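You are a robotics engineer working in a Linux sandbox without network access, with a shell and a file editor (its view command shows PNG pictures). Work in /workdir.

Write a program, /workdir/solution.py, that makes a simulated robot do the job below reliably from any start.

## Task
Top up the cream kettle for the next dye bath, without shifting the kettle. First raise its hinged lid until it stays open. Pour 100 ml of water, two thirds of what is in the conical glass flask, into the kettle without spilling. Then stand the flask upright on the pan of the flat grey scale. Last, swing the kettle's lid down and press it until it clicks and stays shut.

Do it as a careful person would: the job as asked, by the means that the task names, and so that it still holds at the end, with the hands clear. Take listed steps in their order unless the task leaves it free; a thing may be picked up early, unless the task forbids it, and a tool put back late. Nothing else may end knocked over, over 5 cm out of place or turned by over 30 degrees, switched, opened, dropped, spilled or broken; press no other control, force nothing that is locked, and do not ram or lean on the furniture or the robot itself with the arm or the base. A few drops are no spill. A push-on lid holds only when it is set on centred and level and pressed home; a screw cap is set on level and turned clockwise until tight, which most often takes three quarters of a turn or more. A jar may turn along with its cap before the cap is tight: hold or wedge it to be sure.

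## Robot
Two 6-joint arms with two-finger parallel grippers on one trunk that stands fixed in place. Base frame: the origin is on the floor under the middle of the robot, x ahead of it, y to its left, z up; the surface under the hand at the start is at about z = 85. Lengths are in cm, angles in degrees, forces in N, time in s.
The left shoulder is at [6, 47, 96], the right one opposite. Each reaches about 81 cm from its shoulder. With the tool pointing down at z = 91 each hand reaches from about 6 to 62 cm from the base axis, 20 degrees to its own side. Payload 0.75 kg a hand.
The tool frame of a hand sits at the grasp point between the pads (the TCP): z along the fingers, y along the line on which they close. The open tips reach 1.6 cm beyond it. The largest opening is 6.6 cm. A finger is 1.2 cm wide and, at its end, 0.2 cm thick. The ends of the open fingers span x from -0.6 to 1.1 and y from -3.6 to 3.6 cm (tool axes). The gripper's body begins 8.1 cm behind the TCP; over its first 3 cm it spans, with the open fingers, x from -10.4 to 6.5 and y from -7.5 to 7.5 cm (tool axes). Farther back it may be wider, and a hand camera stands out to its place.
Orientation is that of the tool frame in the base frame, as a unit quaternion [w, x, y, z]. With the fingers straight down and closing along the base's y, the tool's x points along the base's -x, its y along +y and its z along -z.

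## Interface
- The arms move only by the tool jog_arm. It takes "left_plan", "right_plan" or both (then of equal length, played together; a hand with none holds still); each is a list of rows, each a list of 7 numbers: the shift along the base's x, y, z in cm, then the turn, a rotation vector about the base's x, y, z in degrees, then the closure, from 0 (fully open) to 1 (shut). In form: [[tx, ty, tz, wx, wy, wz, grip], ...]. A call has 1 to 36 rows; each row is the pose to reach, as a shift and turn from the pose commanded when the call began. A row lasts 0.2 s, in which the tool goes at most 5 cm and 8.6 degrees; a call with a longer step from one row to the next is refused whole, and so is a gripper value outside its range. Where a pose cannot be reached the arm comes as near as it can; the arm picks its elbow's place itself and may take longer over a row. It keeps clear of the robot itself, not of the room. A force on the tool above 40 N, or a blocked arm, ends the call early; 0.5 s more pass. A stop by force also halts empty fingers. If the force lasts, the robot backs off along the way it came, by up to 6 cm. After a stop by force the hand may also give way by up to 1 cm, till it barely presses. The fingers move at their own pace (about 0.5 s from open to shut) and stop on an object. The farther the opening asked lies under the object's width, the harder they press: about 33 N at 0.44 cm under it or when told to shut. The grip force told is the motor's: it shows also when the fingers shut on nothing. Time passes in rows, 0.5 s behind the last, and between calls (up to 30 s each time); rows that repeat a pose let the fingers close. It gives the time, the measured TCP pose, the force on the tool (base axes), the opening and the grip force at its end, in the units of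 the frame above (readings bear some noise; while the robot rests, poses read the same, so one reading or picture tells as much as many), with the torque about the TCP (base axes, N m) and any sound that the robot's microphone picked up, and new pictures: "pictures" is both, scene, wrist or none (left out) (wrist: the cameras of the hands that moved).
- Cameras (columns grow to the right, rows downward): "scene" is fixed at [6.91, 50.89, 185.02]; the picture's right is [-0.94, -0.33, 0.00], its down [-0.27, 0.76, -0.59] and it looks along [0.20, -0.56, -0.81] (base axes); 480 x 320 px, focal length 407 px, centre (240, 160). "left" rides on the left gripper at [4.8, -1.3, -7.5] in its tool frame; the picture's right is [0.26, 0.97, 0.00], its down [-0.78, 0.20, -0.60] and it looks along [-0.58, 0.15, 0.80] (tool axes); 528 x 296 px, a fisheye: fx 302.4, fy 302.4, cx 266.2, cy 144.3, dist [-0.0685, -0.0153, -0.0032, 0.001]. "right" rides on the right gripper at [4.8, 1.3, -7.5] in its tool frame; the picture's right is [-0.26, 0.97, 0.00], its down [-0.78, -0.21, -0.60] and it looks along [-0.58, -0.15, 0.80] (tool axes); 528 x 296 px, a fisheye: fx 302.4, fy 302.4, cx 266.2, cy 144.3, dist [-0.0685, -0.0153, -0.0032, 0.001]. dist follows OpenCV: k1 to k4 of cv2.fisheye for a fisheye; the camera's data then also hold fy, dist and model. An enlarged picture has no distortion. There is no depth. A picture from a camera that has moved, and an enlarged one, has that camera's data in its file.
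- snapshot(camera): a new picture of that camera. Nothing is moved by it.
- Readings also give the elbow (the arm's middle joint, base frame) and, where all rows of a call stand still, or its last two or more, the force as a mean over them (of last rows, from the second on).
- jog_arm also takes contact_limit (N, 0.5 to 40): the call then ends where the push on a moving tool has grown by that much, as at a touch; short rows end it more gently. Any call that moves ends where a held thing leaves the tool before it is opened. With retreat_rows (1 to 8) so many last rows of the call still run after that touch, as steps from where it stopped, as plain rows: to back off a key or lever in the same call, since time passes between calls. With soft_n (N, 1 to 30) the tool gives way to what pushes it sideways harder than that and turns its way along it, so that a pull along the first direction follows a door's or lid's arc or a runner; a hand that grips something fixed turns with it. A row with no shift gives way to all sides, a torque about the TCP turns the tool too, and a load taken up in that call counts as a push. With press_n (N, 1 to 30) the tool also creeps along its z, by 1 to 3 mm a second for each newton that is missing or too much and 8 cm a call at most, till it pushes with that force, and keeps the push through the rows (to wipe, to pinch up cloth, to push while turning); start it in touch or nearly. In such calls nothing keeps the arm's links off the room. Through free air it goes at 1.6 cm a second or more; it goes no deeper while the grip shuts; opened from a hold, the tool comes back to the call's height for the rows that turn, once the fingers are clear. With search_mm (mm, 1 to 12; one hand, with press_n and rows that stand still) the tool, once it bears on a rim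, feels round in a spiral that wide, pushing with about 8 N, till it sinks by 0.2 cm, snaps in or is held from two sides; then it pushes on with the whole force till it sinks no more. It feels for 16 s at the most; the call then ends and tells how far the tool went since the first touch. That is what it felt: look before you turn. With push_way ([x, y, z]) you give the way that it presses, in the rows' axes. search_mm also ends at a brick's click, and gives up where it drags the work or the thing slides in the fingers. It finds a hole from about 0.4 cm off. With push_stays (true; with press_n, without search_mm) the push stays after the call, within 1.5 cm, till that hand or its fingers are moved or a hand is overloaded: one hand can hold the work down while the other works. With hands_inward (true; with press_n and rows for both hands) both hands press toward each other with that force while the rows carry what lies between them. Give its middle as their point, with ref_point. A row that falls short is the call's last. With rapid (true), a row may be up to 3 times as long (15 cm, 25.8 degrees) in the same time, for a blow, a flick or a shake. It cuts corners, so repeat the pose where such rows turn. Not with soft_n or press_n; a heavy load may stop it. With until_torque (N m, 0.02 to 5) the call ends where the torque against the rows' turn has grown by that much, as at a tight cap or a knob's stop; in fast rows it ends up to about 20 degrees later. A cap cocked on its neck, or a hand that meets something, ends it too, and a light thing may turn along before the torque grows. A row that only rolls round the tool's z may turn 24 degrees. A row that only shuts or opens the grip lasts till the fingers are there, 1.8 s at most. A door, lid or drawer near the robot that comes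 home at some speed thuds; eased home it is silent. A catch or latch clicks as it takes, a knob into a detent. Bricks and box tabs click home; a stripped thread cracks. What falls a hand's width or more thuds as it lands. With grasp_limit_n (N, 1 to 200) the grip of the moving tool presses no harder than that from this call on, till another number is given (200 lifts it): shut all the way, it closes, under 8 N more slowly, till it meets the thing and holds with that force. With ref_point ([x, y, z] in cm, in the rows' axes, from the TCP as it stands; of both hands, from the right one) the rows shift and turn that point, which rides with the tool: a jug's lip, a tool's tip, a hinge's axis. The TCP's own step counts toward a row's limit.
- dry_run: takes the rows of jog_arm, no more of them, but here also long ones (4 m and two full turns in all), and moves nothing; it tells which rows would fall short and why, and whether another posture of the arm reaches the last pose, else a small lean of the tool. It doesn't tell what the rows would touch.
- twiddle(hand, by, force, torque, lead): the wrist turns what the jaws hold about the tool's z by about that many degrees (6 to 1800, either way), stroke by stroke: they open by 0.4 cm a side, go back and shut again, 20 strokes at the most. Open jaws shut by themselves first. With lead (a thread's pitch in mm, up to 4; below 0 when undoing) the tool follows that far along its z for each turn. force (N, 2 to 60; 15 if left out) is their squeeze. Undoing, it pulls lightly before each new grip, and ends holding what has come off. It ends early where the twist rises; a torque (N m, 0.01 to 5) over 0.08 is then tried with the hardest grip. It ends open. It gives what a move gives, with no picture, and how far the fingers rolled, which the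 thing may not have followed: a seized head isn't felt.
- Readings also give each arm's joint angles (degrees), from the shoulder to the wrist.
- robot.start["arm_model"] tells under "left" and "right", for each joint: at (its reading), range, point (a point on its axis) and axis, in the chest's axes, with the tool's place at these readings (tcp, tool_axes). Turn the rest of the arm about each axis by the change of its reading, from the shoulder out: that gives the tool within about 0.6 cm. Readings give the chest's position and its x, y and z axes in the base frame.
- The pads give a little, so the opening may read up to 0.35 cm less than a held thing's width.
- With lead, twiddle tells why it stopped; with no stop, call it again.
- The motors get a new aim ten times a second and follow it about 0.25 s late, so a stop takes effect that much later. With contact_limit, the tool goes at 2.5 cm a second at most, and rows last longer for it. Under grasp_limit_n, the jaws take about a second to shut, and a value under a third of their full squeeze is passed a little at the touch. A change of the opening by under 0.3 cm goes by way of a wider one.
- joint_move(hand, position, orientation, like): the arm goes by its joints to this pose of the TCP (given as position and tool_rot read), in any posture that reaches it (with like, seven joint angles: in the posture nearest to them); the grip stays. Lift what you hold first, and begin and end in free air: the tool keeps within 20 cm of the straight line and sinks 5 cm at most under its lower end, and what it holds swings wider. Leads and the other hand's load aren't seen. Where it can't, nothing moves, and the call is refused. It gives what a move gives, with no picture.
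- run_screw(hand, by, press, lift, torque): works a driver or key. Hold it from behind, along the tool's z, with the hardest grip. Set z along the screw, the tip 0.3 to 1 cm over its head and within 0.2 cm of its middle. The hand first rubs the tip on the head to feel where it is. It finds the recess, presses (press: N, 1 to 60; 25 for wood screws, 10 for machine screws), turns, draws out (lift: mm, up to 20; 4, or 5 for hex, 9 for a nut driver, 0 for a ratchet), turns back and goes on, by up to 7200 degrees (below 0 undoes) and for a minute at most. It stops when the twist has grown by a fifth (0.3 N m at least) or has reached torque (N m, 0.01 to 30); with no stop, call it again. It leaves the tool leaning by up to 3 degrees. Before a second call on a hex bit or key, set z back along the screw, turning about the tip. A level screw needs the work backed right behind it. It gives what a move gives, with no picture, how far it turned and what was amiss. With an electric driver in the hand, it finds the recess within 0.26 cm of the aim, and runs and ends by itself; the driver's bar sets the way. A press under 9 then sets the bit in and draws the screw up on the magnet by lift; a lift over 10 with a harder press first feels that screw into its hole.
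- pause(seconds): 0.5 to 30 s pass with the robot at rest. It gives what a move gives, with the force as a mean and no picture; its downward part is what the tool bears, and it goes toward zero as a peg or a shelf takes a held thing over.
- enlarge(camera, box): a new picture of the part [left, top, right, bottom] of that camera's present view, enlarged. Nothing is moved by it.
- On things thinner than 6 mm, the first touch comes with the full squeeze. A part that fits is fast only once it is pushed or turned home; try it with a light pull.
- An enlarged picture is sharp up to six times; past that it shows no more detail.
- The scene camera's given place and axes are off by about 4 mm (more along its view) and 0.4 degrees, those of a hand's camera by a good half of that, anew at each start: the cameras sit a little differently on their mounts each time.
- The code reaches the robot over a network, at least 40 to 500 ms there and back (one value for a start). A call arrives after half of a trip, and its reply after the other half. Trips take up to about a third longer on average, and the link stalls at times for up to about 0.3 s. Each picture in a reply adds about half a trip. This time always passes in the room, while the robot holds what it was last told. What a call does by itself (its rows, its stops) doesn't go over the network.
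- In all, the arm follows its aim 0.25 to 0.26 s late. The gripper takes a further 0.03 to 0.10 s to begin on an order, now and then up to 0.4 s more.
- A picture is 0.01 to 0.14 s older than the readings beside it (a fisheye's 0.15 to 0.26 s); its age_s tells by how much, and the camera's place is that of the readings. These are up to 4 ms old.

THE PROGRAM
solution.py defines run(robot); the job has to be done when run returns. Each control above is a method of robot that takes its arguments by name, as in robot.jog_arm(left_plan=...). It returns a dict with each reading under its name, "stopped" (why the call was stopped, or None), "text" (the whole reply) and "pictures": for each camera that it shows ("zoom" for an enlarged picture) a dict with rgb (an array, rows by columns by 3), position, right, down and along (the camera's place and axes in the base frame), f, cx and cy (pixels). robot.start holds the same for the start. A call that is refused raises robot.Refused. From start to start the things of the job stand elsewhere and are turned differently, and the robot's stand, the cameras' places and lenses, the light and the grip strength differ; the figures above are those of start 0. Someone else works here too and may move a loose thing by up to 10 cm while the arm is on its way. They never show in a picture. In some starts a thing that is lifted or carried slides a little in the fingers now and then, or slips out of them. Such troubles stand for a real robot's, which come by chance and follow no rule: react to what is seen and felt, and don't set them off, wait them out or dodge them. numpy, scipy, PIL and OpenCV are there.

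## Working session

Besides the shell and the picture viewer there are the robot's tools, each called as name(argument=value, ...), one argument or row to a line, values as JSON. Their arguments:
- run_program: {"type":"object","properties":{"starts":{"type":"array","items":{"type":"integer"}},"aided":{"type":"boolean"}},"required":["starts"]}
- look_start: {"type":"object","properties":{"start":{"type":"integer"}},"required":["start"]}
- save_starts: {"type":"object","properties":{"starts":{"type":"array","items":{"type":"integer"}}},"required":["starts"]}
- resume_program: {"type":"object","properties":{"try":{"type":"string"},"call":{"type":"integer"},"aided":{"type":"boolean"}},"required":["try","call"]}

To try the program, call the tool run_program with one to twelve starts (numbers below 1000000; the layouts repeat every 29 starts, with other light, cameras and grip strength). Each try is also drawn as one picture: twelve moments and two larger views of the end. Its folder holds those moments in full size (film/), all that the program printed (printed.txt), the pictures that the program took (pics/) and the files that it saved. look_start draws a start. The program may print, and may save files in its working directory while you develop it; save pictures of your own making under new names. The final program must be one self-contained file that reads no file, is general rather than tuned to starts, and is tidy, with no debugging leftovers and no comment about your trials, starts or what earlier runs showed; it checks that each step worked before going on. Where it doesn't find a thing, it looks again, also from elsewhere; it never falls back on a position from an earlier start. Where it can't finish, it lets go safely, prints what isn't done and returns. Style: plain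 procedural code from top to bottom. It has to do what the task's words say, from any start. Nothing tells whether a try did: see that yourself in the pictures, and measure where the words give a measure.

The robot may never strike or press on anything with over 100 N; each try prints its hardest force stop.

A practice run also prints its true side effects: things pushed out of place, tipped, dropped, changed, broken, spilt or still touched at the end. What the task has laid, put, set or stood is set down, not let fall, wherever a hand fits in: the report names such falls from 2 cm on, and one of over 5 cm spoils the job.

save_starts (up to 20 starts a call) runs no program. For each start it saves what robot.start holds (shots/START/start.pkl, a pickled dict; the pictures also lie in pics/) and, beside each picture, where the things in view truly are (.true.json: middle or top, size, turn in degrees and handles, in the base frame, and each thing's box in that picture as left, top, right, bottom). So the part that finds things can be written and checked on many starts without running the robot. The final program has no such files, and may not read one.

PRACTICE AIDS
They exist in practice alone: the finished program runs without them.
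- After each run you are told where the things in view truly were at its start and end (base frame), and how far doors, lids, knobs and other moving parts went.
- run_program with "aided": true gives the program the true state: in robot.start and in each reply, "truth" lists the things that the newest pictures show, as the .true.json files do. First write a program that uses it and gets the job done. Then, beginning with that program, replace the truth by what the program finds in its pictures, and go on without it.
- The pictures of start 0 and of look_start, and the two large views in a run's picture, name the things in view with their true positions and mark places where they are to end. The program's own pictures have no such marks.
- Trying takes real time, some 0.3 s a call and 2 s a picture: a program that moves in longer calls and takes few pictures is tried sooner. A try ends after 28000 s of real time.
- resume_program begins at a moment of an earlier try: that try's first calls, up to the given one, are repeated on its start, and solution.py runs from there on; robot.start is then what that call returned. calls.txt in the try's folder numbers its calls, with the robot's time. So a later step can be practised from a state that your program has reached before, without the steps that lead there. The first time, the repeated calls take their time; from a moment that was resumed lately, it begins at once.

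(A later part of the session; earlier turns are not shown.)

View /workdir/runs/032_start15/film.png

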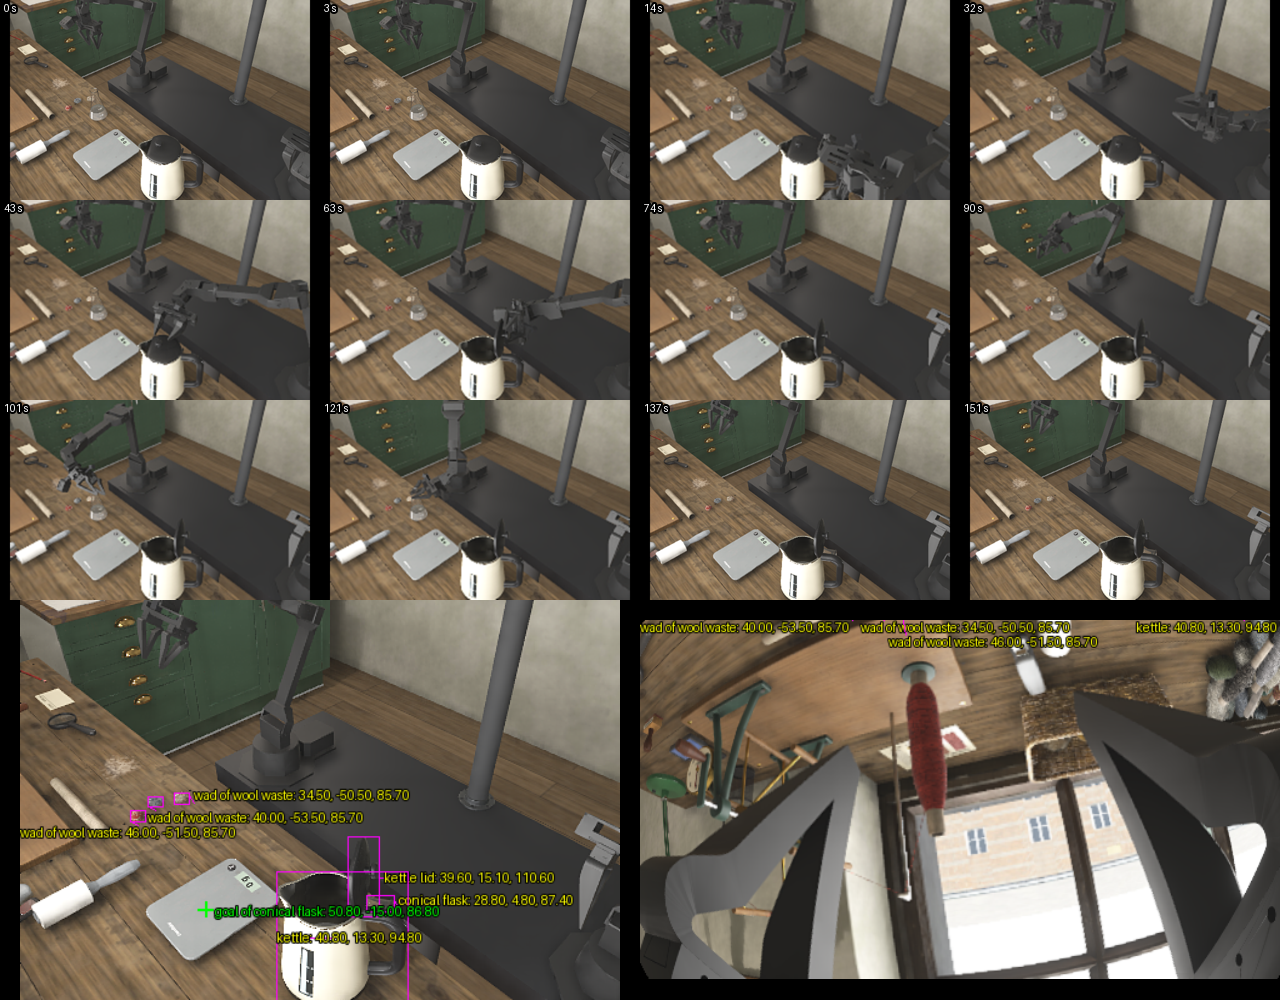

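```bash
cd /workdir && sed -n 92,112p runs/032_start15/calls.txt | cut -c1-400; echo; grep -n "" runs/032_start15/log.txt | sed -n 90,135p | cut -c1-420; cat dev/x8.py
```

```text
92 115.0 s snapshot
93 116.6 s jog_arm
94 116.9 s snapshot
95 118.5 s jog_arm
96 119.5 s jog_arm
97 121.1 s jog_arm
98 122.5 s jog_arm
99 123.9 s jog_arm
100 124.2 s snapshot
101 124.8 s enlarge
102 130.6 s jog_arm
103 132.4 s jog_arm
104 133.8 s joint_move
105 135.3 s joint_move
106 136.8 s joint_move
107 137.1 s snapshot
108 137.6 s enlarge
109 138.2 s enlarge
110 138.7 s enlarge
111 139.3 s enlarge
112 141.0 s joint_move

90:[66.5]  call 52 pause right 0 q [0, -8, 80, 0, 109, 0] F [0.3, 0.4, 0.9] w 6.6 0.1  
91:[66.5] >> see_knob
92:[66.5] << see_knob [80.85, 0.16, 0.2, -0.15] [0.0, 0.18, 0.41, 0.57, 0.54] {'lid': 82.0, 'kettle': [42.3, 11.0, 123.0], 'flask': [38.0, -37.8, 92.2, 0.0], 'scale': [49.0, -15.0, 0.0]}
93:[66.5] << let_go_of_knob   {'lid': 82.0, 'kettle': [42.3, 11.0, 123.0], 'flask': [38.0, -37.8, 92.2, 0.0], 'scale': [49.0, -15.0, 0.0]}
94:[68.4]  call 54 joint_move left 0 q [-86, 15, 89, 84, 90, -16] F [-0.7, 1.0, -6.4] w 4.63 0.1  
95:[69.9]  call 55 joint_move left 0 q [-64, 5, 82, 58, 88, -11] F [-2.0, 0.0, -7.3] w 4.63 0.1  
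96:[71.4]  call 56 joint_move left 0 q [-44, -6, 75, 32, 84, -6] F [-1.0, -1.1, -7.3] w 4.63 0.0  
97:[72.9]  call 57 joint_move left 0 q [-22, -16, 68, 6, 81, -1] F [-0.2, -2.0, -8.6] w 4.63 0.1  
98:[74.3]  call 58 joint_move left 0 q [-2, -15, 75, 2, 84, 3] F [1.2, -1.6, 6.3] w 4.63 0.1  
99:[74.3] >> has_moved
100:[74.3]  fit 13 scene 14.0 q 0.49
101:[74.3]  remember kettle [42.61, 10.86, 122.45] scene [0.13, 0.41, 0.49, 0.02, -0.49, -0.21] misfit [2.1, 0.8, 1.1, 1.2, 3.1, 1.8, 1.7, 2.0, 1.1] [42.3, 11.0, 123.0]
102:[74.3] << has_moved False  {'lid': 82.0, 'kettle': [42.3, 11.0, 123.0], 'flask': [38.0, -37.8, 92.2, 0.0], 'scale': [49.0, -15.0, 0.0]}
103:[74.3] << open_lid   {'lid': 82.0, 'kettle': [42.3, 11.0, 123.0], 'flask': [38.0, -37.8, 92.2, 0.0], 'scale': [49.0, -15.0, 0.0]}
104:[74.3] SAVED open_lid after call 59
105:[74.3] >> top_up
106:[74.3] >> take_flask
107:[76.7]  call 60 joint_move right 0 q [-20, -21, 101, 28, 104, 16] F [10.9, -4.3, 8.6] w 6.6 0.0  
108:[78.3]  call 61 joint_move right 0 q [-40, -34, 122, 57, 98, 32] F [8.4, -5.3, 7.0] w 6.6 0.0  
109:[79.6]  call 62 pause right 0 q [-40, -34, 122, 57, 98, 32] F [6.7, -5.9, 6.1] w 6.6 0.0  
110:[79.6] >> has_moved
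111:[79.6]  fit 14 scene 6.0 q 0.61
112:[79.6] << has_moved False  {'lid': 82.0, 'kettle': [42.3, 11.0, 123.0], 'flask': [38.0, -37.8, 92.2, 0.0], 'scale': [49.0, -15.0, 0.0]}
113:[79.6]  fit 15 right 6.0 q 0.45
114:[79.6]  remember flask [38.23, -37.55, -2.54] right [-0.02, -0.0, 0.0, -0.04, 0.01, -0.0, -1.58, 1.0, 0.22, 5.6, -1.79, -0.69] misfit [2.1, 0.8, 1.1, 1.2, 3.0, 1.8, 1.7, 2.0, 1.1, 0.6] [38.0, -37.8, 92.2, 0.0]
115:[82.4]  call 65 joint_move right 0 q [-42, -15, 113, 59, 103, 45] F [-6.4, 7.8, -7.8] w 6.6 0.0  
116:[83.7]  call 66 joint_move right 0 q [-44, 4, 104, 61, 107, 56] F [-7.6, 10.0, -4.6] w 6.6 0.0  
117:[85.1]  call 67 joint_move right 0 q [-45, 22, 94, 63, 112, 69] F [-9.2, 12.1, -1.8] w 6.6 0.0  
118:[86.4]  call 68 pause right 0 q [-45, 22, 94, 63, 112, 69] F [-9.7, 10.5, -0.4] w 6.6 0.1  
119:[86.4] >> has_moved
120:[86.4]  fit 16 scene 6.0 q 0.6
121:[86.4] << has_moved False  {'lid': 82.0, 'kettle': [42.3, 11.0, 123.0], 'flask': [38.0, -37.8, 92.2, 0.0], 'scale': [49.0, -15.0, 0.0]}
122:[86.4]  fit 17 right 6.0 q 0.54
123:[86.4]  remember flask [38.2, -37.56, -2.7] right [-0.17, -0.07, 0.04, 0.02, -0.01, 0.0, -2.42, -0.32, 0.62, 6.0, -1.23, -0.36] misfit [2.1, 0.8, 1.1, 1.2, 3.0, 1.7, 1.7, 2.0, 1.1, 0.8, 1.0] [38.0, -37.8, 92.2, 0.0]
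124:[89.1]  call 71 joint_move right 0 q [-53, 4, 110, 64, 99, 87] F [8.8, -11.2, 1.0] w 6.6 0.1  
125:[90.4]  call 72 joint_move right 0 q [-61, -15, 127, 64, 86, 104] F [5.6, -10.1, 0.5] w 6.6 0.1  
126:[91.7]  call 73 pause right 0 q [-61, -15, 127, 64, 85, 104] F [6.3, -11.3, 1.5] w 6.6 0.2  
127:[91.7] >> has_moved
128:[91.7]  fit 18 scene 6.0 q 0.61
129:[91.7] << has_moved False  {'lid': 82.0, 'kettle': [42.3, 11.0, 123.0], 'flask': [38.0, -37.8, 92.2, 0.0], 'scale': [49.0, -15.0, 0.0]}
130:[91.7]  fit 19 right 6.0 q 0.52
131:[91.7]  remember flask [38.29, -37.5, -4.19] right [-0.16, -0.07, 0.06, 0.02, 0.05, 0.0, -2.3, -0.38, 0.6, 6.0, -1.35, -0.42] misfit [2.1, 0.8, 1.1, 1.2, 3.0, 1.8, 1.7, 2.0, 1.1, 1.1, 0.9, 0.9] [38.0, -37.8, 92.2, 0.0]
132:[94.4]  call 76 joint_move right 0 q [-39, 2, 106, 62, 91, 82] F [-9.7, 7.5, -4.0] w 6.6 0.1  
133:[95.8]  call 77 joint_move right 0 q [-18, 20, 84, 60, 97, 60] F [-14.4, 5.2, -4.3] w 6.6 0.1  
134:[97.3]  call 78 joint_move right 0 q [3, 38, 62, 58, 103, 38] F [-20.9, -1.1, -3.9] w 6.6 0.1  
135:[98.5]  call 79 pause right 0 q [4, 38, 62, 58, 103, 38] F [-19.4, -2.1, -3.6] w 6.6 0.0  
def _show(r): return np.round(np.hstack(r),2).tolist() if isinstance(r,tuple) else np.round(r,2).tolist() if isinstance(r,(float,np.ndarray)) else r
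def _wrap(name,after=None,show=False):
    f=globals()[name]
    def g(*a,**k):
        L('>>',name); del _qs[:]; r=f(*a,**k); L('<<',name,str(_show(r))[:60] if show else '',str(_qs) if show and _qs else '',TR())
        if after: after(r)
        return r
    globals()[name]=g
for _f in ('take_knob','swing','let_go_of_knob','over_pan'): _wrap(_f)
for _f in ('pinch_knob','see_knob','lid_in_scene','water_left','gauge','pour','has_moved','grasp_neck'): _wrap(_f,show=True)
_wrap('check_hold',lambda r:L('HOLD',difference(inv(neck_hold(np.degrees(np.arcsin(-now['hold'][2,2])))),inv(now['hold']),NECK),'slope',float(np.degrees(np.arcsin(-now['hold'][2,2]))),'pose',apply(flask_pose(),7.25*UP),float(flask_tilt())),True)
for _f in ('open_lid','take_flask','top_up','weigh','shut_lid'): _wrap(_f,lambda r,n=_f:save(n))
_wrap('stand_flask',lambda r:cv2.imwrite('display.png',photograph('scene',apply(standing(world['scale']),np.array([-4,0,2.])),9)['rgb'][...,::-1]))
```

```bash
cd /workdir && cat src/p3.py
```

```text
# -------------------------------------------------------------------------------------- room

def arm_balls(hand, q, opening):
    """Balls (x, y, z, radius) that cover the arm. The first four are the ends of the fingers."""
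    tool, elbow, wrist = forward(hand, q)
    finger = [(.2, .2, .9, .8), (0, .5, -1.2, .7), (0, .8, -2.8, 1.1), (0, 1.3, -4.6, 1.6), (0, 1.6, -6.8, 1.9)]
    balls = np.array([(x, s * (opening / 2 + y), z, r) for x, y, z, r in finger for s in (1, -1)] + [
        (0, 5.3, -9.8, 2.5), (0, -5.3, -9.8, 2.5), (0, 2.6, -9.8, 2.8), (0, -2.6, -9.8, 2.8),
        (5.3, 1.3 * SIDE[hand], -8.2, 1.5), (3.5, 0, -9.8, 1.8), (-4.5, 0, -10.5, 2.2), (-7.8, 0, -10.4, 3.1),
        (0, 0, -13.5, 3.5), (0, 0, -17, 3.5), (0, 0, -20, 4)])
    balls[:, :3] = apply(tool, balls[:, :3])
    return np.vstack([balls, np.c_[np.linspace(wrist, elbow, 8)[1:], np.full(7, 4.)]])


def self_gap(hand, q):
    """How far the hand keeps from its own arm's base and upper arm, as the robot reckons it."""
    read = q - world[hand][6:]
    balls, upper = arm_balls(hand, read, OPENING)[:20], unit(forward(hand, read)[1] - SHOULDER[hand])
    off = balls[:, :3] - SHOULDER[hand]
    return (np.minimum(corner(norm(off[:, :2], axis=1), off[:, 2]),
                       norm(off - np.maximum(off @ upper, 0)[:, None] * upper, axis=1)) - balls[:, 3]).min() - 6


def clearance(hand, q, opening=OPENING, lid=None, at=None, hold=None):
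    """The least gap between the arm, with the flask that it holds, and all that is round it.

    at names a thing that the hand is taking hold of; hold is the tool's pose in the held flask's frame.
    """
    balls = arm_balls(hand, q, opening)
    x, y, z, r = balls.T
    gaps = [z - r - TABLE - CLUTTER * (1 if at == 'flask' or hold is not None else 2),
            np.maximum(68 - x, z - 120) - r, np.hypot(x + 3, y) - r - 6]
    if q[2] > 110:
        gaps.append(self_gap(hand, q))
    if 'flask' in world and hold is None and at != 'flask':
        gaps.append(corner(np.hypot(x - world['flask'][0], y - world['flask'][1]) - 4.2, z - TABLE - 16.5) - r)
    if 'kettle' in world:
        if hold is not None:
            glass = apply(forward(hand, q)[0] @ inv(hold), GLASS)
            balls = np.vstack([balls, np.c_[glass, np.zeros(len(glass))]])
        balls = balls[4:] if at == 'kettle' else balls
        near = apply(inv(standing(world['kettle'])), balls[:, :3])
        gaps.append(np.minimum(kettle_gap(near, now['lid'] if lid is None else lid),
                               norm(near - [-6.3, 0, 17.7], axis=1) - 2.4) - balls[:, 3])
    return min(gap.min() for gap in gaps)


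def comfortable(q):
    """Away from the joints' stops and from the postures in which the tool is hard to steer."""
    return min((q - LOWEST).min(), (HIGHEST - q).min()) > 6 and q[2] > 18 and 13 < abs(q[4]) < 112


def stretch(path):
    """A cost that grows as the elbow straightens along a path."""
    bend = min(q[2] for q in path)
    return max(STRETCHED - bend, 0) + 4 * max(STRETCHED - 10 - bend, 0)


def between(a, b, step=2., turn=5.):
    """Poses on the straight way from a to b, b included."""
    twist = rotvec(b[:3, :3] @ a[:3, :3].T)
    n = int(max(norm(b[:3, 3] - a[:3, 3]) / step, norm(twist) / turn)) + 1
    return [pose(a[:3, 3] + (b - a)[:3, 3] * s, rot(twist * s) @ a[:3, :3]) for s in np.arange(1, n + 1) / n]


def trace(hand, q, poses, strict=True):
    """The joint angles that go on from q through these poses, or None."""
    path = []
    for tool in poses:
        postures = [p for p in inverse(hand, tool) if p[4] * q[4] > 0]
        if not postures or abs(postures[0] - q).max() > 60 or strict and not comfortable(postures[0]):
            return None
        q = postures[0]
        path.append(q)
    return path


def route(hand, start, goal, gap):
    """Corners of a way through joint space that keeps this gap, or None."""
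    ends = [(q, clearance(hand, q) - .3) for q in (start, goal)]

    def free(a, b):
        return all(clearance(hand, q) > min(gap, *(c + abs(q - end).max() / 30 for end, c in ends))
                   for q in np.linspace(a, b, int(abs(b - a).max() / 4) + 2))

    if free(start, goal):
        return [goal]
    dice = np.random.default_rng(0)
    for wide in np.linspace(.3, 2.5, 500):
        shift = dice.normal([0, -12, -8, 0, 0, 0], [18, 15, 18, 25, 25, 25]) * wide
        for shares in ([.5], [.1, .9]):
            corners = [start + (goal - start) * s + shift for s in shares] + [goal]
            if all(comfortable(q) and clearance(hand, q) > gap for q in corners[:-1]) and all(
                    free(a, b) for a, b in zip([start] + corners, corners)):
                return corners
    return None


# ------------------------------------------------------------------------------------ moving

def call(name, **arguments):
    reply = getattr(now['robot'], name)(**arguments)
    now.update({key: value for key, value in reply.items() if value is not None})
    now['clicked'] |= 'click' in reply['text']
    return reply


def need(condition, complaint):
    if not condition:
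        raise RuntimeError(complaint)


def lag(hand, q, way):
    """How far the joints trail their command, by friction and weight, when they go this way."""
    tool, elbow, wrist = forward(hand, q)
    upper, fore, grasp = np.array([elbow - SHOULDER[hand], wrist - elbow, tool[:3, 2]]) @ heading(q[0])
    on_elbow = .111 * fore + .63 * grasp
    on_shoulder = on_elbow + .203 * upper
    return (way * np.array([.24, .55 + .11 * abs(on_shoulder), .58, .33, .38, .28])
            - [0, .22 * on_shoulder, .12 * on_elbow, 0, 0, 0])


def hop(hand, aim):
    """A joint move to the posture with these readings. Tells whether the arm got there."""
    tool, s = forward(hand, aim)[0], SIDE[hand]
    like = np.array([s * aim[0], aim[1] - 11.3, 0, aim[2] + 11.2, s * aim[3], aim[4], s * aim[5]])
    turn = np.roll(Rotation.from_matrix(tool[:3, :3]).as_quat(), 1)
    try:
        reply = call('joint_move', hand=hand, position=tool[:3, 3].tolist(), orientation=turn.tolist(),
                     like=like.tolist())
    except now['robot'].Refused:
        return False
    now[hand + ' aim'] = read_joints(hand) if reply['stopped'] else aim
    return not reply['stopped']


def travel(hand, goal, gap=4.):
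    """Takes the empty hand to a posture by short joint moves. Tells whether it got there."""
    corners = route(hand, joints(hand), goal, gap)
    if corners is None:
        return False
    now[hand + ' lead'] = np.zeros((3, 6))
    for a, b in zip([joints(hand)] + corners, corners):
        for q in np.linspace(a, b, int((abs(b - a) / [30, 25, 30, 60, 45, 90]).max()) + 2)[1:]:
            aim = q - world[hand][6:] + lag(hand, q, np.sign(b - a))
            aim[4] = np.copysign(max(abs(aim[4]), 10), aim[4])
            if not (hop(hand, aim) or drive(hand, np.linspace(joints(hand), q, 12)[1:])):
                return False
    return True


def park(hand):
    need(travel(hand, PARKED) or travel(hand, PARKED, 2.), f'the {hand} arm found no way back')


def drive(hand, path, free=True, tries=6):
    """Moves through true joint angles, a row each, leading every joint by its lag.

    After a move through free air, what the joints missed goes into their next lead.
    Tells whether the move ran to its end.
    """
    q, way, lead = joints(hand), np.zeros(6, int), now[hand + ' lead']
    aims = [now[hand + ' aim']]
    for target in path:
        moves = abs(target - q) > .06
        way, q = np.where(moves, np.sign(target - q), way).astype(int), np.where(moves, target, q)
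        aim = np.where(way, q - world[hand][6:] + lag(hand, q, way) + lead[way, range(6)], aims[-1])
        pace = np.interp(min(aim[2], aims[-1][2]), [25, 35, STRETCHED, 60], [.3, .6, 2, 9])  # of the shoulder
        rows = max(len(between(forward(hand, aims[-1])[0], forward(hand, aim)[0], 4.5, 8)),
                   int(abs(aim - aims[-1])[1] / pace))
        aims += list(np.linspace(aims[-1], aim, rows + 1)[1:])
    for first in range(0, len(aims) - 1, 36):
        start, *tools = [forward(hand, aim)[0] for aim in aims[first:first + 37]]
        plan = [[*(tool - start)[:3, 3], *rotvec(tool @ inv(start)), now[hand + ' grip']] for tool in tools]
        reply = call('jog_arm', **{hand + '_plan': np.array(plan).tolist()})
        now[hand + ' aim'] = aims[first + len(plan)]
        if reply['stopped'] or 'out of reach' in reply['text']:
            now[hand + ' aim'] = read_joints(hand) + (0 if reply['stopped'] else lag(hand, q, 0))
            # Friction alone can stop a stretched arm. It sags at such a stop, so it is raised before it goes on.
            if tries and 'force' in (reply['stopped'] or '') and joints(hand)[2] < STRETCHED:
                hop(hand, read_joints(hand) + lag(hand, joints(hand), 0) - [0, 2.5, 0, 0, 0, 0])
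                return drive(hand, path[norm(path - joints(hand), axis=1).argmin():], free, tries - 1)
            return False
    if free:
        missed = lead[way, range(6)] + q - joints(hand)
        lead[way, range(6)] = np.clip(missed, -1, 1)
        now[hand + ' aim'] = now[hand + ' aim'] - (missed - lead[way, range(6)])
    return True


def move(hand, tool, step=2., free=True):
    """Moves the tool in a straight line to this pose. Tells whether the move ran to its end."""
    path = trace(hand, joints(hand), between(tool_pose(hand), tool, step), strict=False)
    need(path, f'the {hand} arm cannot reach on')
    return drive(hand, path, free)


def settle(hand, tool, within=.12):
    """Corrects a small miss of the tool's pose."""
    for _ in range(3):
        miss = difference(tool, tool_pose(hand), 0)
        if norm(miss[:3]) < within and norm(miss[3:]) < 5 * within or not move(hand, tool):
            break


def grip(hand, opening, **options):
    now[hand + ' grip'] = 1 - opening / OPENING
    return call('jog_arm', **{hand + '_plan': [[0] * 6 + [now[hand + ' grip']]] * 3}, **options)


# ----------------------------------------------------------------------------------- looking

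def photograph(camera, point=None, radius=None):
    """A new picture, enlarged round a point if one is given. The arms are blanked in the scene's."""
    if point is None:
        pic = prepare(camera, call('snapshot', camera=camera)['pictures'][camera])
        now[camera + ' picture'] = pic
    else:
        whole = now[camera + ' picture']
        at = apply(inv(camera_pose(whole, world)), point)
        size = np.array(whole['usable'].shape[::-1])
        half = size / 2 * np.clip(2 * radius * whole['f'] / norm(at) / size[1], 1 / 6, .98)
        centre = np.clip(project(whole, at), half, size - half)
        box = np.r_[centre - half, centre + half].astype(int).tolist()
        pic = prepare(camera, call('enlarge', camera=camera, box=box)['pictures']['zoom'])
    if camera == 'scene':
        for hand in SIDE:
            balls = arm_balls(hand, joints(hand), now[hand + '_gripper_width'])
            at = apply(inv(camera_pose(pic, world)), balls[:, :3])
            for uv, r in zip(project(pic, at), (balls[:, 3] + .5) * pic['f'] / np.maximum(at[:, 2], 10)):
                cv2.circle(pic['usable'], np.clip(uv, -9e3, 9e3).astype(int).tolist(), int(r), 0, -1)
    return pic


def calibrated(camera):
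    return camera == 'scene' or sum(view['camera'] == camera for view in views) >= 3


def examine(pic, thing, place, turns=(0,), span=14):
    """Fits a thing near a place, trying these turns of it. The fit also tells the place found."""
    def shape(eye):
        return edges(thing, eye)

    camera = camera_pose(pic, world)
    rolls, slack = [0], [1.5, 1.5, .4, .5, .5, 6]
    if not calibrated(pic['camera']):
        rolls, span, slack = range(-8, 9, 2), 45, [2, 2, 2, 4, 4, 6]
    guesses = [pose(turn=[0, 0, roll]) @ inv(camera) @ standing(place + [0, 0, turn])
               for roll in rolls for turn in turns]
    seen = slide(pic, guesses, shape, span)
    found = fit(pic, seen, shape, MIDDLE[thing], slack)
    there = camera @ found['seen']
    middle = apply(there, MIDDLE[thing] * UP)
    sight = middle - camera[:3, 3]
    middle += sight * np.clip((TABLE + MIDDLE[thing] - middle[2]) / min(sight[2], -1), -.1, .1)
    return dict(found, at=np.r_[middle[:2], bearing(there[:, 0])])


def search(camera, thing):
    """Looks for a thing all over a camera's view of the bench, and notes it if it is found."""
    whole = photograph(camera)
    turns = {'kettle': range(0, 360, 8), 'scale': (-6, 0, 6, 174, 180, 186), 'flask': (0,)}[thing]
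    for place in candidates(whole, thing):
        pic = photograph(camera, apply(standing(place), MIDDLE[thing] * UP), RADIUS[thing]) \
            if camera == 'scene' else whole
        found = examine(pic, thing, place, turns, 40)
        if found['quality'] > GOOD[thing]:
            forget(thing)
            world[thing] = found['at']
            remember(pic, thing, found)
            return True
    return False


def camera_postures(hand, target, wishes, gap):
    """Postures that turn the hand's camera to a target from (azimuth, elevation, distance, roll)."""
    postures = []
    for azimuth, elevation, distance, roll in wishes:
        along = -heading(bearing(SHOULDER[hand] - target) + azimuth, elevation)
        camera = pose(target - distance * along,
                      axes(along, np.cross(along, unit(np.cross(along, UP)))) @ rot([0, 0, roll]))
        postures += [q for q in inverse(hand, camera @ inv(now[hand + ' picture']['mount']))
                     if comfortable(q) and max(abs(q[3]), abs(q[5])) < 125 and clearance(hand, q) > gap]
    return postures


def find(thing):
    """Looks for a thing with the scene camera, and then from the hands."""
    if search('scene', thing):
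        return
    forget(thing)
    for hand in (['right', 'left'] if thing == 'flask' else ['left', 'right']):
        travel(hand, PARKED - [25 * SIDE[hand], 0, 0, 0, 0, 0])
        if search('scene', thing):
            return
        for swing in (0, 25, 50):
            if travel(hand, PARKED + [swing * SIDE[hand], 0, -10, 0, 0, 0]) and search(hand, thing):
                return
        travel(hand, PARKED)
    need(False, f'the {thing} was not found')


def has_moved(thing, hand=None, touched=False):
    """Checks on a thing with the hand's camera, else the scene's, and notes its place anew if it has moved.

    Gives None where it cannot be seen.
    """
    cameras = [hand, 'scene'] if hand else ['scene']
    for camera in cameras:
        middle = apply(standing(world[thing]), MIDDLE[thing] * UP)
        pic = photograph(camera) if camera == hand else photograph(camera, middle, RADIUS[thing])
        found = examine(pic, thing, world[thing])
        if found['quality'] > GOOD[thing]:
            change = found['at'] - world[thing]
            moved = norm(change[:2]) > .8 or thing != 'flask' and abs((change[2] + 180) % 360 - 180) > 4
            if moved or touched:
                forget(thing)
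                world[thing] = found['at']
            if moved or touched or camera == hand:
                remember(pic, thing, found)
            return bool(moved)
    before = world[thing]
    if any(search(camera, thing) for camera in cameras[::-1]):
        return bool(norm((world[thing] - before)[:2]) > .8)
    return None


def calibrate(hand, thing, count):
    """Views a thing from postures that differ widely, which tells the errors of the arm's readings."""
    wishes = list(itertools.product(range(-75, 76, 25), (25, 40, 55), (26, 34), (-70, -35, 0, 35, 70)))
    tried = [view['joints'] for view in views if view['camera'] == hand]
    goal = len(tried) + count
    for _ in range(2 * count + 2):
        if sum(view['camera'] == hand for view in views) >= goal:
            return
        gap, here = 4. if calibrated(hand) else 7., joints(hand)
        postures = camera_postures(hand, apply(standing(world[thing]), MIDDLE[thing] * UP), wishes, gap)
        need(postures, f'the {hand} hand cannot look at the {thing}')
        weights = np.array([2, 2, 1.5, 1, 1, .7])
        q = max(postures, key=lambda q: min([110] + [norm((q - other) * weights) for other in tried])
                - .5 * abs(q - here).max() - stretch([q]))
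        tried.append(q)
        if travel(hand, q, gap):
            call('pause', seconds=.5)
            has_moved(thing)
            pic = photograph(hand)
            found = examine(pic, thing, world[thing], span=30)
            if found['quality'] > GOOD[thing]:
                remember(pic, thing, found)
    need(calibrated(hand), f'the {hand} camera does not show the {thing}')
```

```bash
cd /workdir && cat src/p5.py; sed -n 1,110p src/p1.py
```

```text
# --------------------------------------------------------------------------------- the flask

def neck_hold(slope):
    """The tool's pose in the flask's frame: on the neck, sloping down, with the camera on top."""
    turn = axes(heading(0, -slope), heading(-90))
    return pose(NECK * UP - turn @ [.25, 0, -.3], turn)


def raised(flask, by):
    return pose(by * UP) @ flask


def on_pan(azimuth):
    return pose(apply(standing(world['scale']), PAN), [0, 0, azimuth])


def pouring(style, tilt):
    """The flask's pose as it tips to one side, its lip coming in over the kettle's mouth."""
    lip, azimuth, side, away = style
    early = max(0, 1 - tilt / 70) * np.array(away)
    return (pose(apply(standing(world['kettle']), lip), [0, 0, azimuth])
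            @ pose((early + [0, .8, 0]) * [1, side, 1], [side * tilt, 0, 0]) @ pose([0, side * 1.8, -14.5]))


def room(path, hold):
    """The least gap along a path with the flask in the hand."""
    gap = 2.5
    for q in path or []:
        gap = min(gap, clearance('right', q, 3.4, hold=hold))
        if gap < 1.2:
            break
    return gap if path and gap >= 1.2 else 0


def carry_path(q, goal, hold):
    """Joint angles that take the upright flask to a pose, swinging round the shoulder, or None."""
    start = forward('right', q)[0]
    for rise in (0, 6, 12):
        for end in inverse('right', goal @ hold):
            if end[4] * q[4] < 0:
                continue
            twist = rotvec(goal @ hold @ inv(start))
            tools = []
            for s in np.linspace(0, 1, int(abs(end - q).max() / 3.5) + 4)[1:]:
                wrist = forward('right', q + (end - q) * s)[2] + rise * np.sin(np.pi * s) * UP
                tools.append(pose(wrist, rot(twist * s) @ start[:3, :3]) @ pose([0, 0, HAND]))
            path = trace('right', q, tools)
            if room(path, hold):
                return path
    return None


def pour_styles(hold, turns, spots):
    """The ways to hold the tipped flask with its lip over these spots: their cost, the style and a posture."""
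    found = []
    radial = bearing(world['kettle'] - SHOULDER['right'])
    for turn, side, spot in itertools.product(turns, (1, -1), spots):
        for height in (24, 25, 26.5, 28, 30, 32, 34, 36):
            style = np.array([spot[0] - .5, spot[1], height]), radial + turn, side
            tools = [pouring((*style, 0), tilt) @ hold for tilt in (97, 84, 70)]
            paths = list(filter(None, [trace('right', q, tools) for q in inverse('right', tools[0])]))
            gap = paths and room(paths[0], hold)
            for path in paths if gap else []:
                strain = (max(30 - abs(path[1][4]), 0) + stretch(path)) / 15 + abs(turn) / 100
                found.append((.35 * (height - 24) + .4 * norm(spot) + 2.5 - gap + strain, style, path[-1]))
            if gap > 2 if paths else True:
                break
    return sorted(found, key=lambda plan: plan[0])[:60]


def best_styles(hold):
    """Yields the styles of pouring, best first. The lip leaves the middle of the kettle's mouth only at need."""
    near = pour_styles(hold, range(-100, 101, 8), [(0, 0), (-1.5, 0), (1.5, 0), (0, 1.5), (0, -1.5)])
    yield from itertools.takewhile(lambda plan: plan[2][2] > STRETCHED - 10, near)
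    wide = pour_styles(hold, range(-60, 61, 4), [2.6 * heading(a)[:2] for a in range(0, 360, 30)])
    yield from sorted(near + wide, key=lambda plan: plan[0])


def set_down_path(q, hold):
    """The way from this posture to above the pan, and the flask's pose on the pan, or None."""
    azimuth = bearing((forward('right', q)[0] @ inv(hold))[:, 0]) - q[0]
    azimuth += bearing(world['scale'] - SHOULDER['right'])
    for turn in sorted(range(-60, 61, 10), key=abs):
        goal = on_pan(azimuth + turn)
        path = carry_path(q, raised(goal, 5), hold)
        down = path and trace('right', path[-1], [goal @ hold, drawn_back(goal @ hold)])
        if down and room(down[:1], hold) and clearance('right', down[1], at='flask') > 1:
            return path, goal
    return None


def pour_plan(postures, hold):
    """A style of pouring that one of these postures leads to: its cost, the style, that posture and the way."""
    for cost, style, tipped in best_styles(hold):
        starts = []
        for away in ((0, 12, 3), (-8, 10, 1), (-15, 4, 1), (-4, 7, 8), (0, 0, 13), (-16, 0, 5)):
            path = trace('right', tipped, [pouring((*style, away), tilt) @ hold for tilt in range(60, -1, -10)])
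            if room(path, hold):
                starts.append((away, path))
        for away, path in sorted(starts, key=lambda start: stretch(start[1])):
            for q in [q for q in postures if (q * path[-1])[3:5].min() > 0][:3]:
                way = carry_path(q, pouring((*style, away), 0), hold)
                if way and abs(way[-1] - path[-1]).max() < 1 and set_down_path(way[-1], hold):
                    return cost + stretch(path + way) / 15, (*style, away), q, way
    return None


def flask_plan():
    """How to take the flask so that it can be tipped and set down: the hold and the posture before it."""
    plans = []
    for slope in (20, 11, 32):
        hold, grasps = neck_hold(slope), []
        for azimuth in range(-180, 180, 6):
            flask = standing([*world['flask'][:2], azimuth])
            tools = [drawn_back(flask @ hold), flask @ hold, raised(flask, LIFT) @ hold]
            for path in filter(None, [trace('right', q, tools) for q in inverse('right', tools[0])]):
                if min(clearance('right', q, at='flask') for q in path) > 1.2:
                    strain = max(6 - min(self_gap('right', q) for q in path), 0) + abs(path[0][4]) / 30
                    grasps.append((strain + max(path[0][2] - 140, 0) / 5, tuple(path[-1]), path[0]))
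        before = {lifted: q for _, lifted, q in sorted(grasps)}
        plan = before and pour_plan([np.array(q) for q in before], hold)
        if plan:
            plans.append((plan[0], slope, hold, before[tuple(plan[2])]))
            if plan[0] < 2.5:
                break
    return min(plans)[2:] if plans else None


"""Top up the kettle from the flask, stand the flask on the scale and shut the lid.

The things are found by fitting their outlines to the pictures. The same fits correct the arms'
joint readings, so all poses below are true poses (4 x 4, cm) and all angles are in degrees.
"""
import itertools

import cv2
import numpy as np
from numpy.linalg import inv, norm
from scipy.spatial.transform import Rotation

UP = np.array([0., 0., 1.])
TABLE = 85.

# The arms. Joints: waist, upper arm (0 is upright), elbow, forearm roll, wrist pitch, wrist roll.
SHOULDER = {'left': np.array([6., 47., 96.]), 'right': np.array([6., -47., 96.])}
SIDE = {'left': -1, 'right': 1}
UPPER_ARM, FOREARM, HAND = 30.59, 30., 19.97
TOOL_AXES = np.array([[0., 0., 1.], [0., 1., 0.], [-1., 0., 0.]])
LOWEST = np.array([-175., -92.7, 5., -175., -105., -175.])
HIGHEST = np.array([175., 81.3, 166.8, 175., 126., 175.])
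PARKED = np.array([0., -15., 75., 0., 85., 0.])
STRETCHED = 45.  # under this bend of the elbow, the joints' friction reads as a large force on the tool
OPENING = 6.6

# The things, each in its own frame on the table. Profiles are (radius, height).
KETTLE_WALL = np.array([(7.94, 1.34), (7.91, 2.72), (7.14, 10.), (5.98, 19.57)])  # handle at +x
LID = np.array([(5.9, 19.6), (5.9, 20.03), (3.56, 20.5), (1.78, 20.65)])
LID_FRONT = -4.28
HINGE = np.array([6.2, 0., 19.9])
KNOB = np.array([-1.28, 0., 22.1])
KNOB_CAP = np.array([(1., -.42), (1.19, -.15), (1.19, .15), (1., .42)])
LID_OPEN, LID_STAYS = 82., 78.  # its stop, and the angle from which it springs there
FLASK_CONE = np.array([(4.19, .4), (1.7, 10.75)])
LIP = 14.35
FLASK_LIP = np.array([(1.77, 14.2), (1.87, LIP), (1.77, 14.5)])
FLASK_INSIDE = np.array([(4.16, .27), (1.45, 10.1), (1.45, 14.5)])
FLASK_BRIM = np.array([1.87, 14.42])  # where the lip shows as a dark band
FLASK_FOOT = .2  # the height at which the bottom shows as a dark line
SCALE_SIZE = np.array([10.95, 8.45, 1.8])  # half length, half width, height; display at -x
PAN = np.array([1.8, 0., 1.8])
MIDDLE = {'kettle': 14., 'flask': 6., 'scale': 1.8}
RADIUS = {'kettle': 16., 'flask': 10., 'scale': 14.}
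GLASS = np.array([(r * np.cos(a), r * np.sin(a), z) for a in np.arange(12) * np.pi / 6
                  for z in np.linspace(0, 14.5, 9) for r in [np.interp(z, *FLASK_CONE.T[::-1])]])
GOOD = {'kettle': .3, 'lid': .27, 'flask': .3, 'scale': .35}  # the least quality of a fit that counts
CLUTTER = 1.2  # the height of small things that may lie on the bench

# The job.
FULL_ML, POUR_ML = 150., 100.
FIRST_TILT, ML_PER_DEGREE = 92., 9.  # this tilt leaves a little over a third; what each degree more pours
KNOB_OPENING = 4.6
NECK = 12.2  # the height at which the flask is held
LIFT = 7.

now = {}    # the newest readings, and what the program knows of the job
world = {}  # places (x, y, yaw) of the things, and the errors of the arms and cameras
views = []  # the fits that `world` rests on


# ---------------------------------------------------------------------------------- geometry

def rot(vector):
    return cv2.Rodrigues(np.radians(np.asarray(vector, float)))[0]


def rotvec(matrix):
    return np.degrees(cv2.Rodrigues(np.ascontiguousarray(matrix[:3, :3]))[0].ravel())


def unit(v):
    return v / norm(v, axis=-1, keepdims=True)


def heading(azimuth, elevation=0.):
    a, e = np.radians([azimuth, elevation])
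    return np.array([np.cos(a) * np.cos(e), np.sin(a) * np.cos(e), np.sin(e)])


def bearing(v):
    return np.degrees(np.arctan2(v[1], v[0]))


def pose(place=(0, 0, 0), turn=(0, 0, 0)):
    matrix = np.eye(4)
    matrix[:3, :3] = rot(turn) if np.ndim(turn) == 1 else turn
    matrix[:3, 3] = place
    return matrix


def about(point, turn):
    return pose(point, turn) @ pose(-np.asarray(point))


def apply(matrix, points):
    return points @ matrix[:3, :3].T + matrix[:3, 3]


def axes(z, y):
    return np.column_stack([np.cross(y, z), y, z])


def standing(place):
    return pose([place[0], place[1], TABLE], [0, 0, place[2]])


def drawn_back(tool, by=6.):
    return tool @ pose([0, 0, -by])
```

```bash
cd /workdir && grep -n "" runs/032_start15/log.txt | sed -n 150,200p | cut -c1-520; ls runs/032_start15/film runs/032_start15/pics | head -80; grep -l "left the tool" runs/*/log.txt
```

```text
150:[108.9]  call 88 joint_move right 0 q [30, -4, 102, 59, 48, 20] F [1.6, 0.4, -6.4] w 6.6 0.0  
151:[111.0]  call 89 joint_move right 0 q [49, -6, 115, 1, 52, -14] F [9.1, 7.4, -0.3] w 6.6 0.0  
152:[113.1]  call 90 joint_move right 0 q [68, -8, 128, -55, 56, -47] F [7.4, 12.1, -0.9] w 6.6 0.0  
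153:[114.7]  call 91 joint_move right 0 q [63, -3, 138, -87, 70, -49] F [-0.4, 2.2, 6.9] w 6.6 0.1  
154:[114.7] >> grasp_neck
155:[114.7] >> has_moved
156:[114.7]  fit 24 right 6.0 q 0.47
157:[114.7]  remember flask [38.25, -37.33, -3.4] right [-0.22, -0.11, 0.03, -0.06, 0.26, 0.0, -1.69, -0.38, 0.24, 5.79, -1.36, -0.36] misfit [2.0, 0.9, 1.1, 1.2, 2.9, 1.7, 1.8, 2.0, 1.0, 2.1, 0.8, 0.7, 1.0, 1.1, 1.2] [38.0, -37.8, 92.2, 0.0]
158:[114.7] << has_moved False  {'lid': 82.0, 'kettle': [42.3, 11.0, 123.0], 'flask': [38.0, -37.8, 92.2, 0.0], 'scale': [49.0, -15.0, 0.0]}
159:[116.6]  call 93 jog_arm right 2 q [56, 0, 137, -94, 65, -46] F [-8.9, -8.3, 1.2] w 6.6 0.1  
160:[116.6]   drive miss [-0.13, -0.19, 0.02, 0.08, -0.13, 0.21] dq [-7.5, 3.8, -0.9, -6.7, -5.5, 3.3] lag [-0.42, -0.17, -0.67, -0.37, -0.34, -0.19]
161:[116.6] >> has_moved
162:[116.6]  fit 25 right 6.0 q 0.5
163:[116.6]  remember flask [38.26, -37.34, -4.08] right [-0.16, -0.1, -0.0, -0.04, 0.23, 0.0, -1.71, -0.33, 0.24, 5.78, -1.34, -0.46] misfit [2.0, 0.9, 1.1, 1.2, 2.9, 1.7, 1.7, 2.0, 1.0, 2.4, 1.1, 1.0, 0.9, 0.9, 1.8, 1.8] [38.0, -37.8, 92.2, 0.0]
164:[116.6] << has_moved False  {'lid': 82.0, 'kettle': [42.3, 11.0, 123.0], 'flask': [38.0, -37.8, 92.2, 0.0], 'scale': [49.0, -15.0, 0.0]}
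165:[118.5]  call 95 jog_arm right 2 q [48, 4, 136, -101, 60, -44] F [-10.1, -6.9, 2.5] w 6.6 0.1  
166:[118.5]   drive miss [0.04, 0.2, 0.02, -0.28, -0.22, -0.05] dq [-7.7, 3.1, -0.9, -6.7, -4.9, 2.4] lag [-0.15, 0.13, -0.73, -0.74, -0.18, 0.38]
167:[119.5]  call 96 jog_arm right 1 q [48, 4, 136, -101, 60, -43] F [-5.7, -9.8, 2.3] w 6.6 0.1  
168:[119.5]   drive miss [0.1, -0.05, 0.05, 0.09, 0.03, 0.07] dq [0.1, 0.3, -0.2, -0.5, 0.0, 0.5] lag [0.41, 0.17, -0.59, -0.62, 0.54, 0.45]
169:[121.1]  call 97 jog_arm right 3 q [48, 4, 136, -102, 60, -43] F [-5.8, -3.0, 2.4] w 3.18 32.9  
170:[122.5]  call 98 jog_arm right 3 q [48, 1, 135, -98, 60, -48] F [-1.5, 1.9, -14.6] w 3.18 33.2  
171:[122.5]   drive miss [-0.48, 0.26, -0.0, -0.23, -0.59, -0.26] dq [-0.1, -3.0, -0.4, 3.2, -0.6, -4.8] lag [-0.14, -1.54, -1.2, 0.04, -0.02, -0.48]
172:[123.9]  call 99 jog_arm right 3 q [48, -8, 129, -90, 60, -64] F [2.0, 0.2, -13.7] w 3.18 33.3  
173:[123.9]   drive miss [-0.17, 0.14, 0.08, -0.52, -0.25, -0.25] dq [-0.1, -8.5, -6.1, 8.7, 0.8, -17.0] lag [-0.04, -1.67, -1.29, -0.28, 0.26, -0.29]
174:[123.9] << grasp_neck True  {'lid': 82.0, 'kettle': [42.3, 11.0, 123.0], 'flask': [37.9, -38.0, 99.0, 1.0], 'scale': [49.0, -15.0, 0.0]}
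175:[123.9] << take_flask   {'lid': 82.0, 'kettle': [42.3, 11.0, 123.0], 'flask': [37.9, -38.0, 99.0, 1.0], 'scale': [49.0, -15.0, 0.0]}
176:[123.9] SAVED take_flask after call 99
177:[123.9] >> pour
178:[123.9] >> check_hold
179:[123.9] << check_hold None [0.65, 0.49, 0.49, 0.4, 0.39, 0.34, 0.52, 0.39, 0.48, 0.28, 0.39, 0.3, 0.42, 0.37, 0.48] {'lid': 82.0, 'kettle': [42.3, 11.0, 123.0], 'flask': [37.9, -38.0, 99.0, 1.0], 'scale': [49.0, -15.0, 0.0]}
180:[123.9] HOLD [-0.02, -0.0, -0.06, 0.0, 0.0, 0.0] slope 20.52 pose [38.23, -37.51, 99.0] 0.49
181:[123.9] >> has_moved
182:[123.9]  fit 26 scene 14.0 q 0.48
183:[123.9] << has_moved False  {'lid': 82.0, 'kettle': [42.3, 11.0, 123.0], 'flask': [37.9, -38.0, 99.1, 1.0], 'scale': [49.0, -15.0, 0.0]}
184:[130.6]  call 102 jog_arm right 16 q [64, 8, 94, -70, 19, -112] F [-2.0, 0.7, -0.4] w 0.0 24.0 stopped in row 16 (right hand): the held thing left the tool; the commanded pose is now the measured one heard: thud | stopped in row 16 (right hand): the held thing left the tool; the commanded pose is now the measured one
185:[130.6]   drive miss [0.34, -0.2, -0.11, 0.08, 0.44, -0.57] dq [16.2, 16.0, -34.8, 20.2, -41.3, -47.0] lag [0.0, 0.0, 0.0, 0.0, 0.0, 0.0]
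186:[132.4]  call 103 jog_arm right 3 q [64, 8, 94, -71, 20, -110] F [1.7, 2.2, 2.1] w 6.57 0.0  
187:[133.8]  call 104 joint_move right 0 q [44, 1, 88, -49, 42, -74] F [1.1, 1.2, -7.4] w 6.57 0.2  
188:[135.3]  call 105 joint_move right 0 q [23, -7, 81, -27, 64, -37] F [1.5, 0.9, -8.3] w 6.57 0.1  
189:[136.8]  call 106 joint_move right 0 q [2, -14, 75, -6, 86, 1] F [2.2, 1.2, -8.8] w 6.57 0.1  
190:[136.8]  fit 27 scene 6.0 q 0.19
191:[136.8]  fit 28 scene 6.0 q 0.19
192:[136.8]  fit 29 scene 6.0 q 0.19
193:[136.8]  fit 30 scene 6.0 q 0.13
194:[141.0]  call 112 joint_move right 0 q [-23, -15, 75, -5, 86, 0] F [4.6, -1.0, 11.8] w 6.57 0.0  
195:[141.0]  fit 31 scene 6.0 q 0.2
196:[141.0]  fit 32 scene 6.0 q 0.19
197:[141.0]  fit 33 scene 6.0 q 0.19
198:[141.0]  fit 34 scene 6.0 q 0.12
199:[145.2]  call 118 joint_move right 0 q [2, -14, 64, -6, 87, 1] F [-7.0, -1.9, -16.1] w 6.57 0.1  
200:[147.2]  call 120 joint_move right 0 q [27, -14, 65, -6, 86, 0] F [6.5, 2.3, 10.1] w 6.57 0.0  
runs/032_start15/film:
00_0s.png
01_3s.png
02_14s.png
03_32s.png
04_43s.png
05_63s.png
06_74s.png
07_90s.png
08_101s.png
09_121s.png
10_137s.png
11_151s.png

runs/032_start15/pics:
000_left.json
000_left.png
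000_right.json
000_right.png
000_scene.json
000_scene.png
001_scene.json
001_scene.png
002_zoom.json
002_zoom.png
003_scene.json
003_scene.png
004_zoom.json
004_zoom.png
005_scene.json
005_scene.png
006_zoom.json
006_zoom.png
010_zoom.json
010_zoom.png
011_left.json
011_left.png
016_zoom.json
016_zoom.png
017_left.json
017_left.png
023_zoom.json
023_zoom.png
024_left.json
024_left.png
029_zoom.json
029_zoom.png
030_left.json
030_left.png
040_left.json
040_left.png
041_left.json
041_left.png
044_left.json
044_left.png
049_left.json
049_left.png
055_left.json
055_left.png
058_left.json
058_left.png
063_left.json
063_left.png
071_zoom.json
071_zoom.png
076_zoom.json
076_zoom.png
077_right.json
077_right.png
083_zoom.json
083_zoom.png
084_right.json
084_right.png
089_zoom.json
089_zoom.png
090_right.json
090_right.png
096_zoom.json
096_zoom.png
097_right.json
runs/027_start24/log.txt
runs/032_start15/log.txt
```

```bash
cd /workdir && ls runs | wc -l; for r in runs/0*; do if [ -f $r/log.txt ]; then n=$(grep -c "left the tool" $r/log.txt); h=$(grep -c "HOLD" $r/log.txt); echo -n "$(basename $r):$n/$h "; fi; done
```

```text
87
008_start13:0/0 008_start2:0/0 008_start3:0/0 011_start2:0/0 011_start3:0/0 012_start3:0/0 013_start1:0/0 013_start13:0/0 013_start3:0/0 015_start3:0/0 016_start13:0/0 016_start3:0/0 017_start3:0/0 018_start13:0/0 018_start3:0/0 019_start13:0/0 019_start3:0/0 020_start3:0/0 021_start3:0/0 022_start12:0/3 022_start3:0/3 023_start0:0/0 023_start12:0/0 023_start13:0/0 023_start16:0/0 023_start2:0/0 023_start3:0/0 024_start0:0/5 024_start1:0/9 024_start2:0/0 024_start3:0/9 024_start4:0/9 024_start5:0/5 025_start12:0/9 025_start13:0/9 025_start16:0/9 025_start17:0/9 025_start19:0/5 025_start2:0/5 025_start6:0/9 025_start7:0/5 026_start10:0/6 026_start11:0/10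 026_start12:0/10 026_start7:0/10 026_start8:0/10 026_start9:0/6 027_start14:0/10 027_start15:0/3 027_start18:0/6 027_start20:0/6 027_start21:0/10 027_start22:0/10 027_start23:0/10 027_start24:1/10 027_start25:0/6 027_start26:0/6 027_start27:0/6 027_start28:0/18 028_start15:0/1 029_start15:0/1 030_start15:0/1 031_start15:0/1 032_start15:1/1 032_start28:0/10 032_start60:0/6 032_start66:0/6 032_start72:0/6 032_start74:0/10 032_start81:0/10 032_start83:0/14 
```

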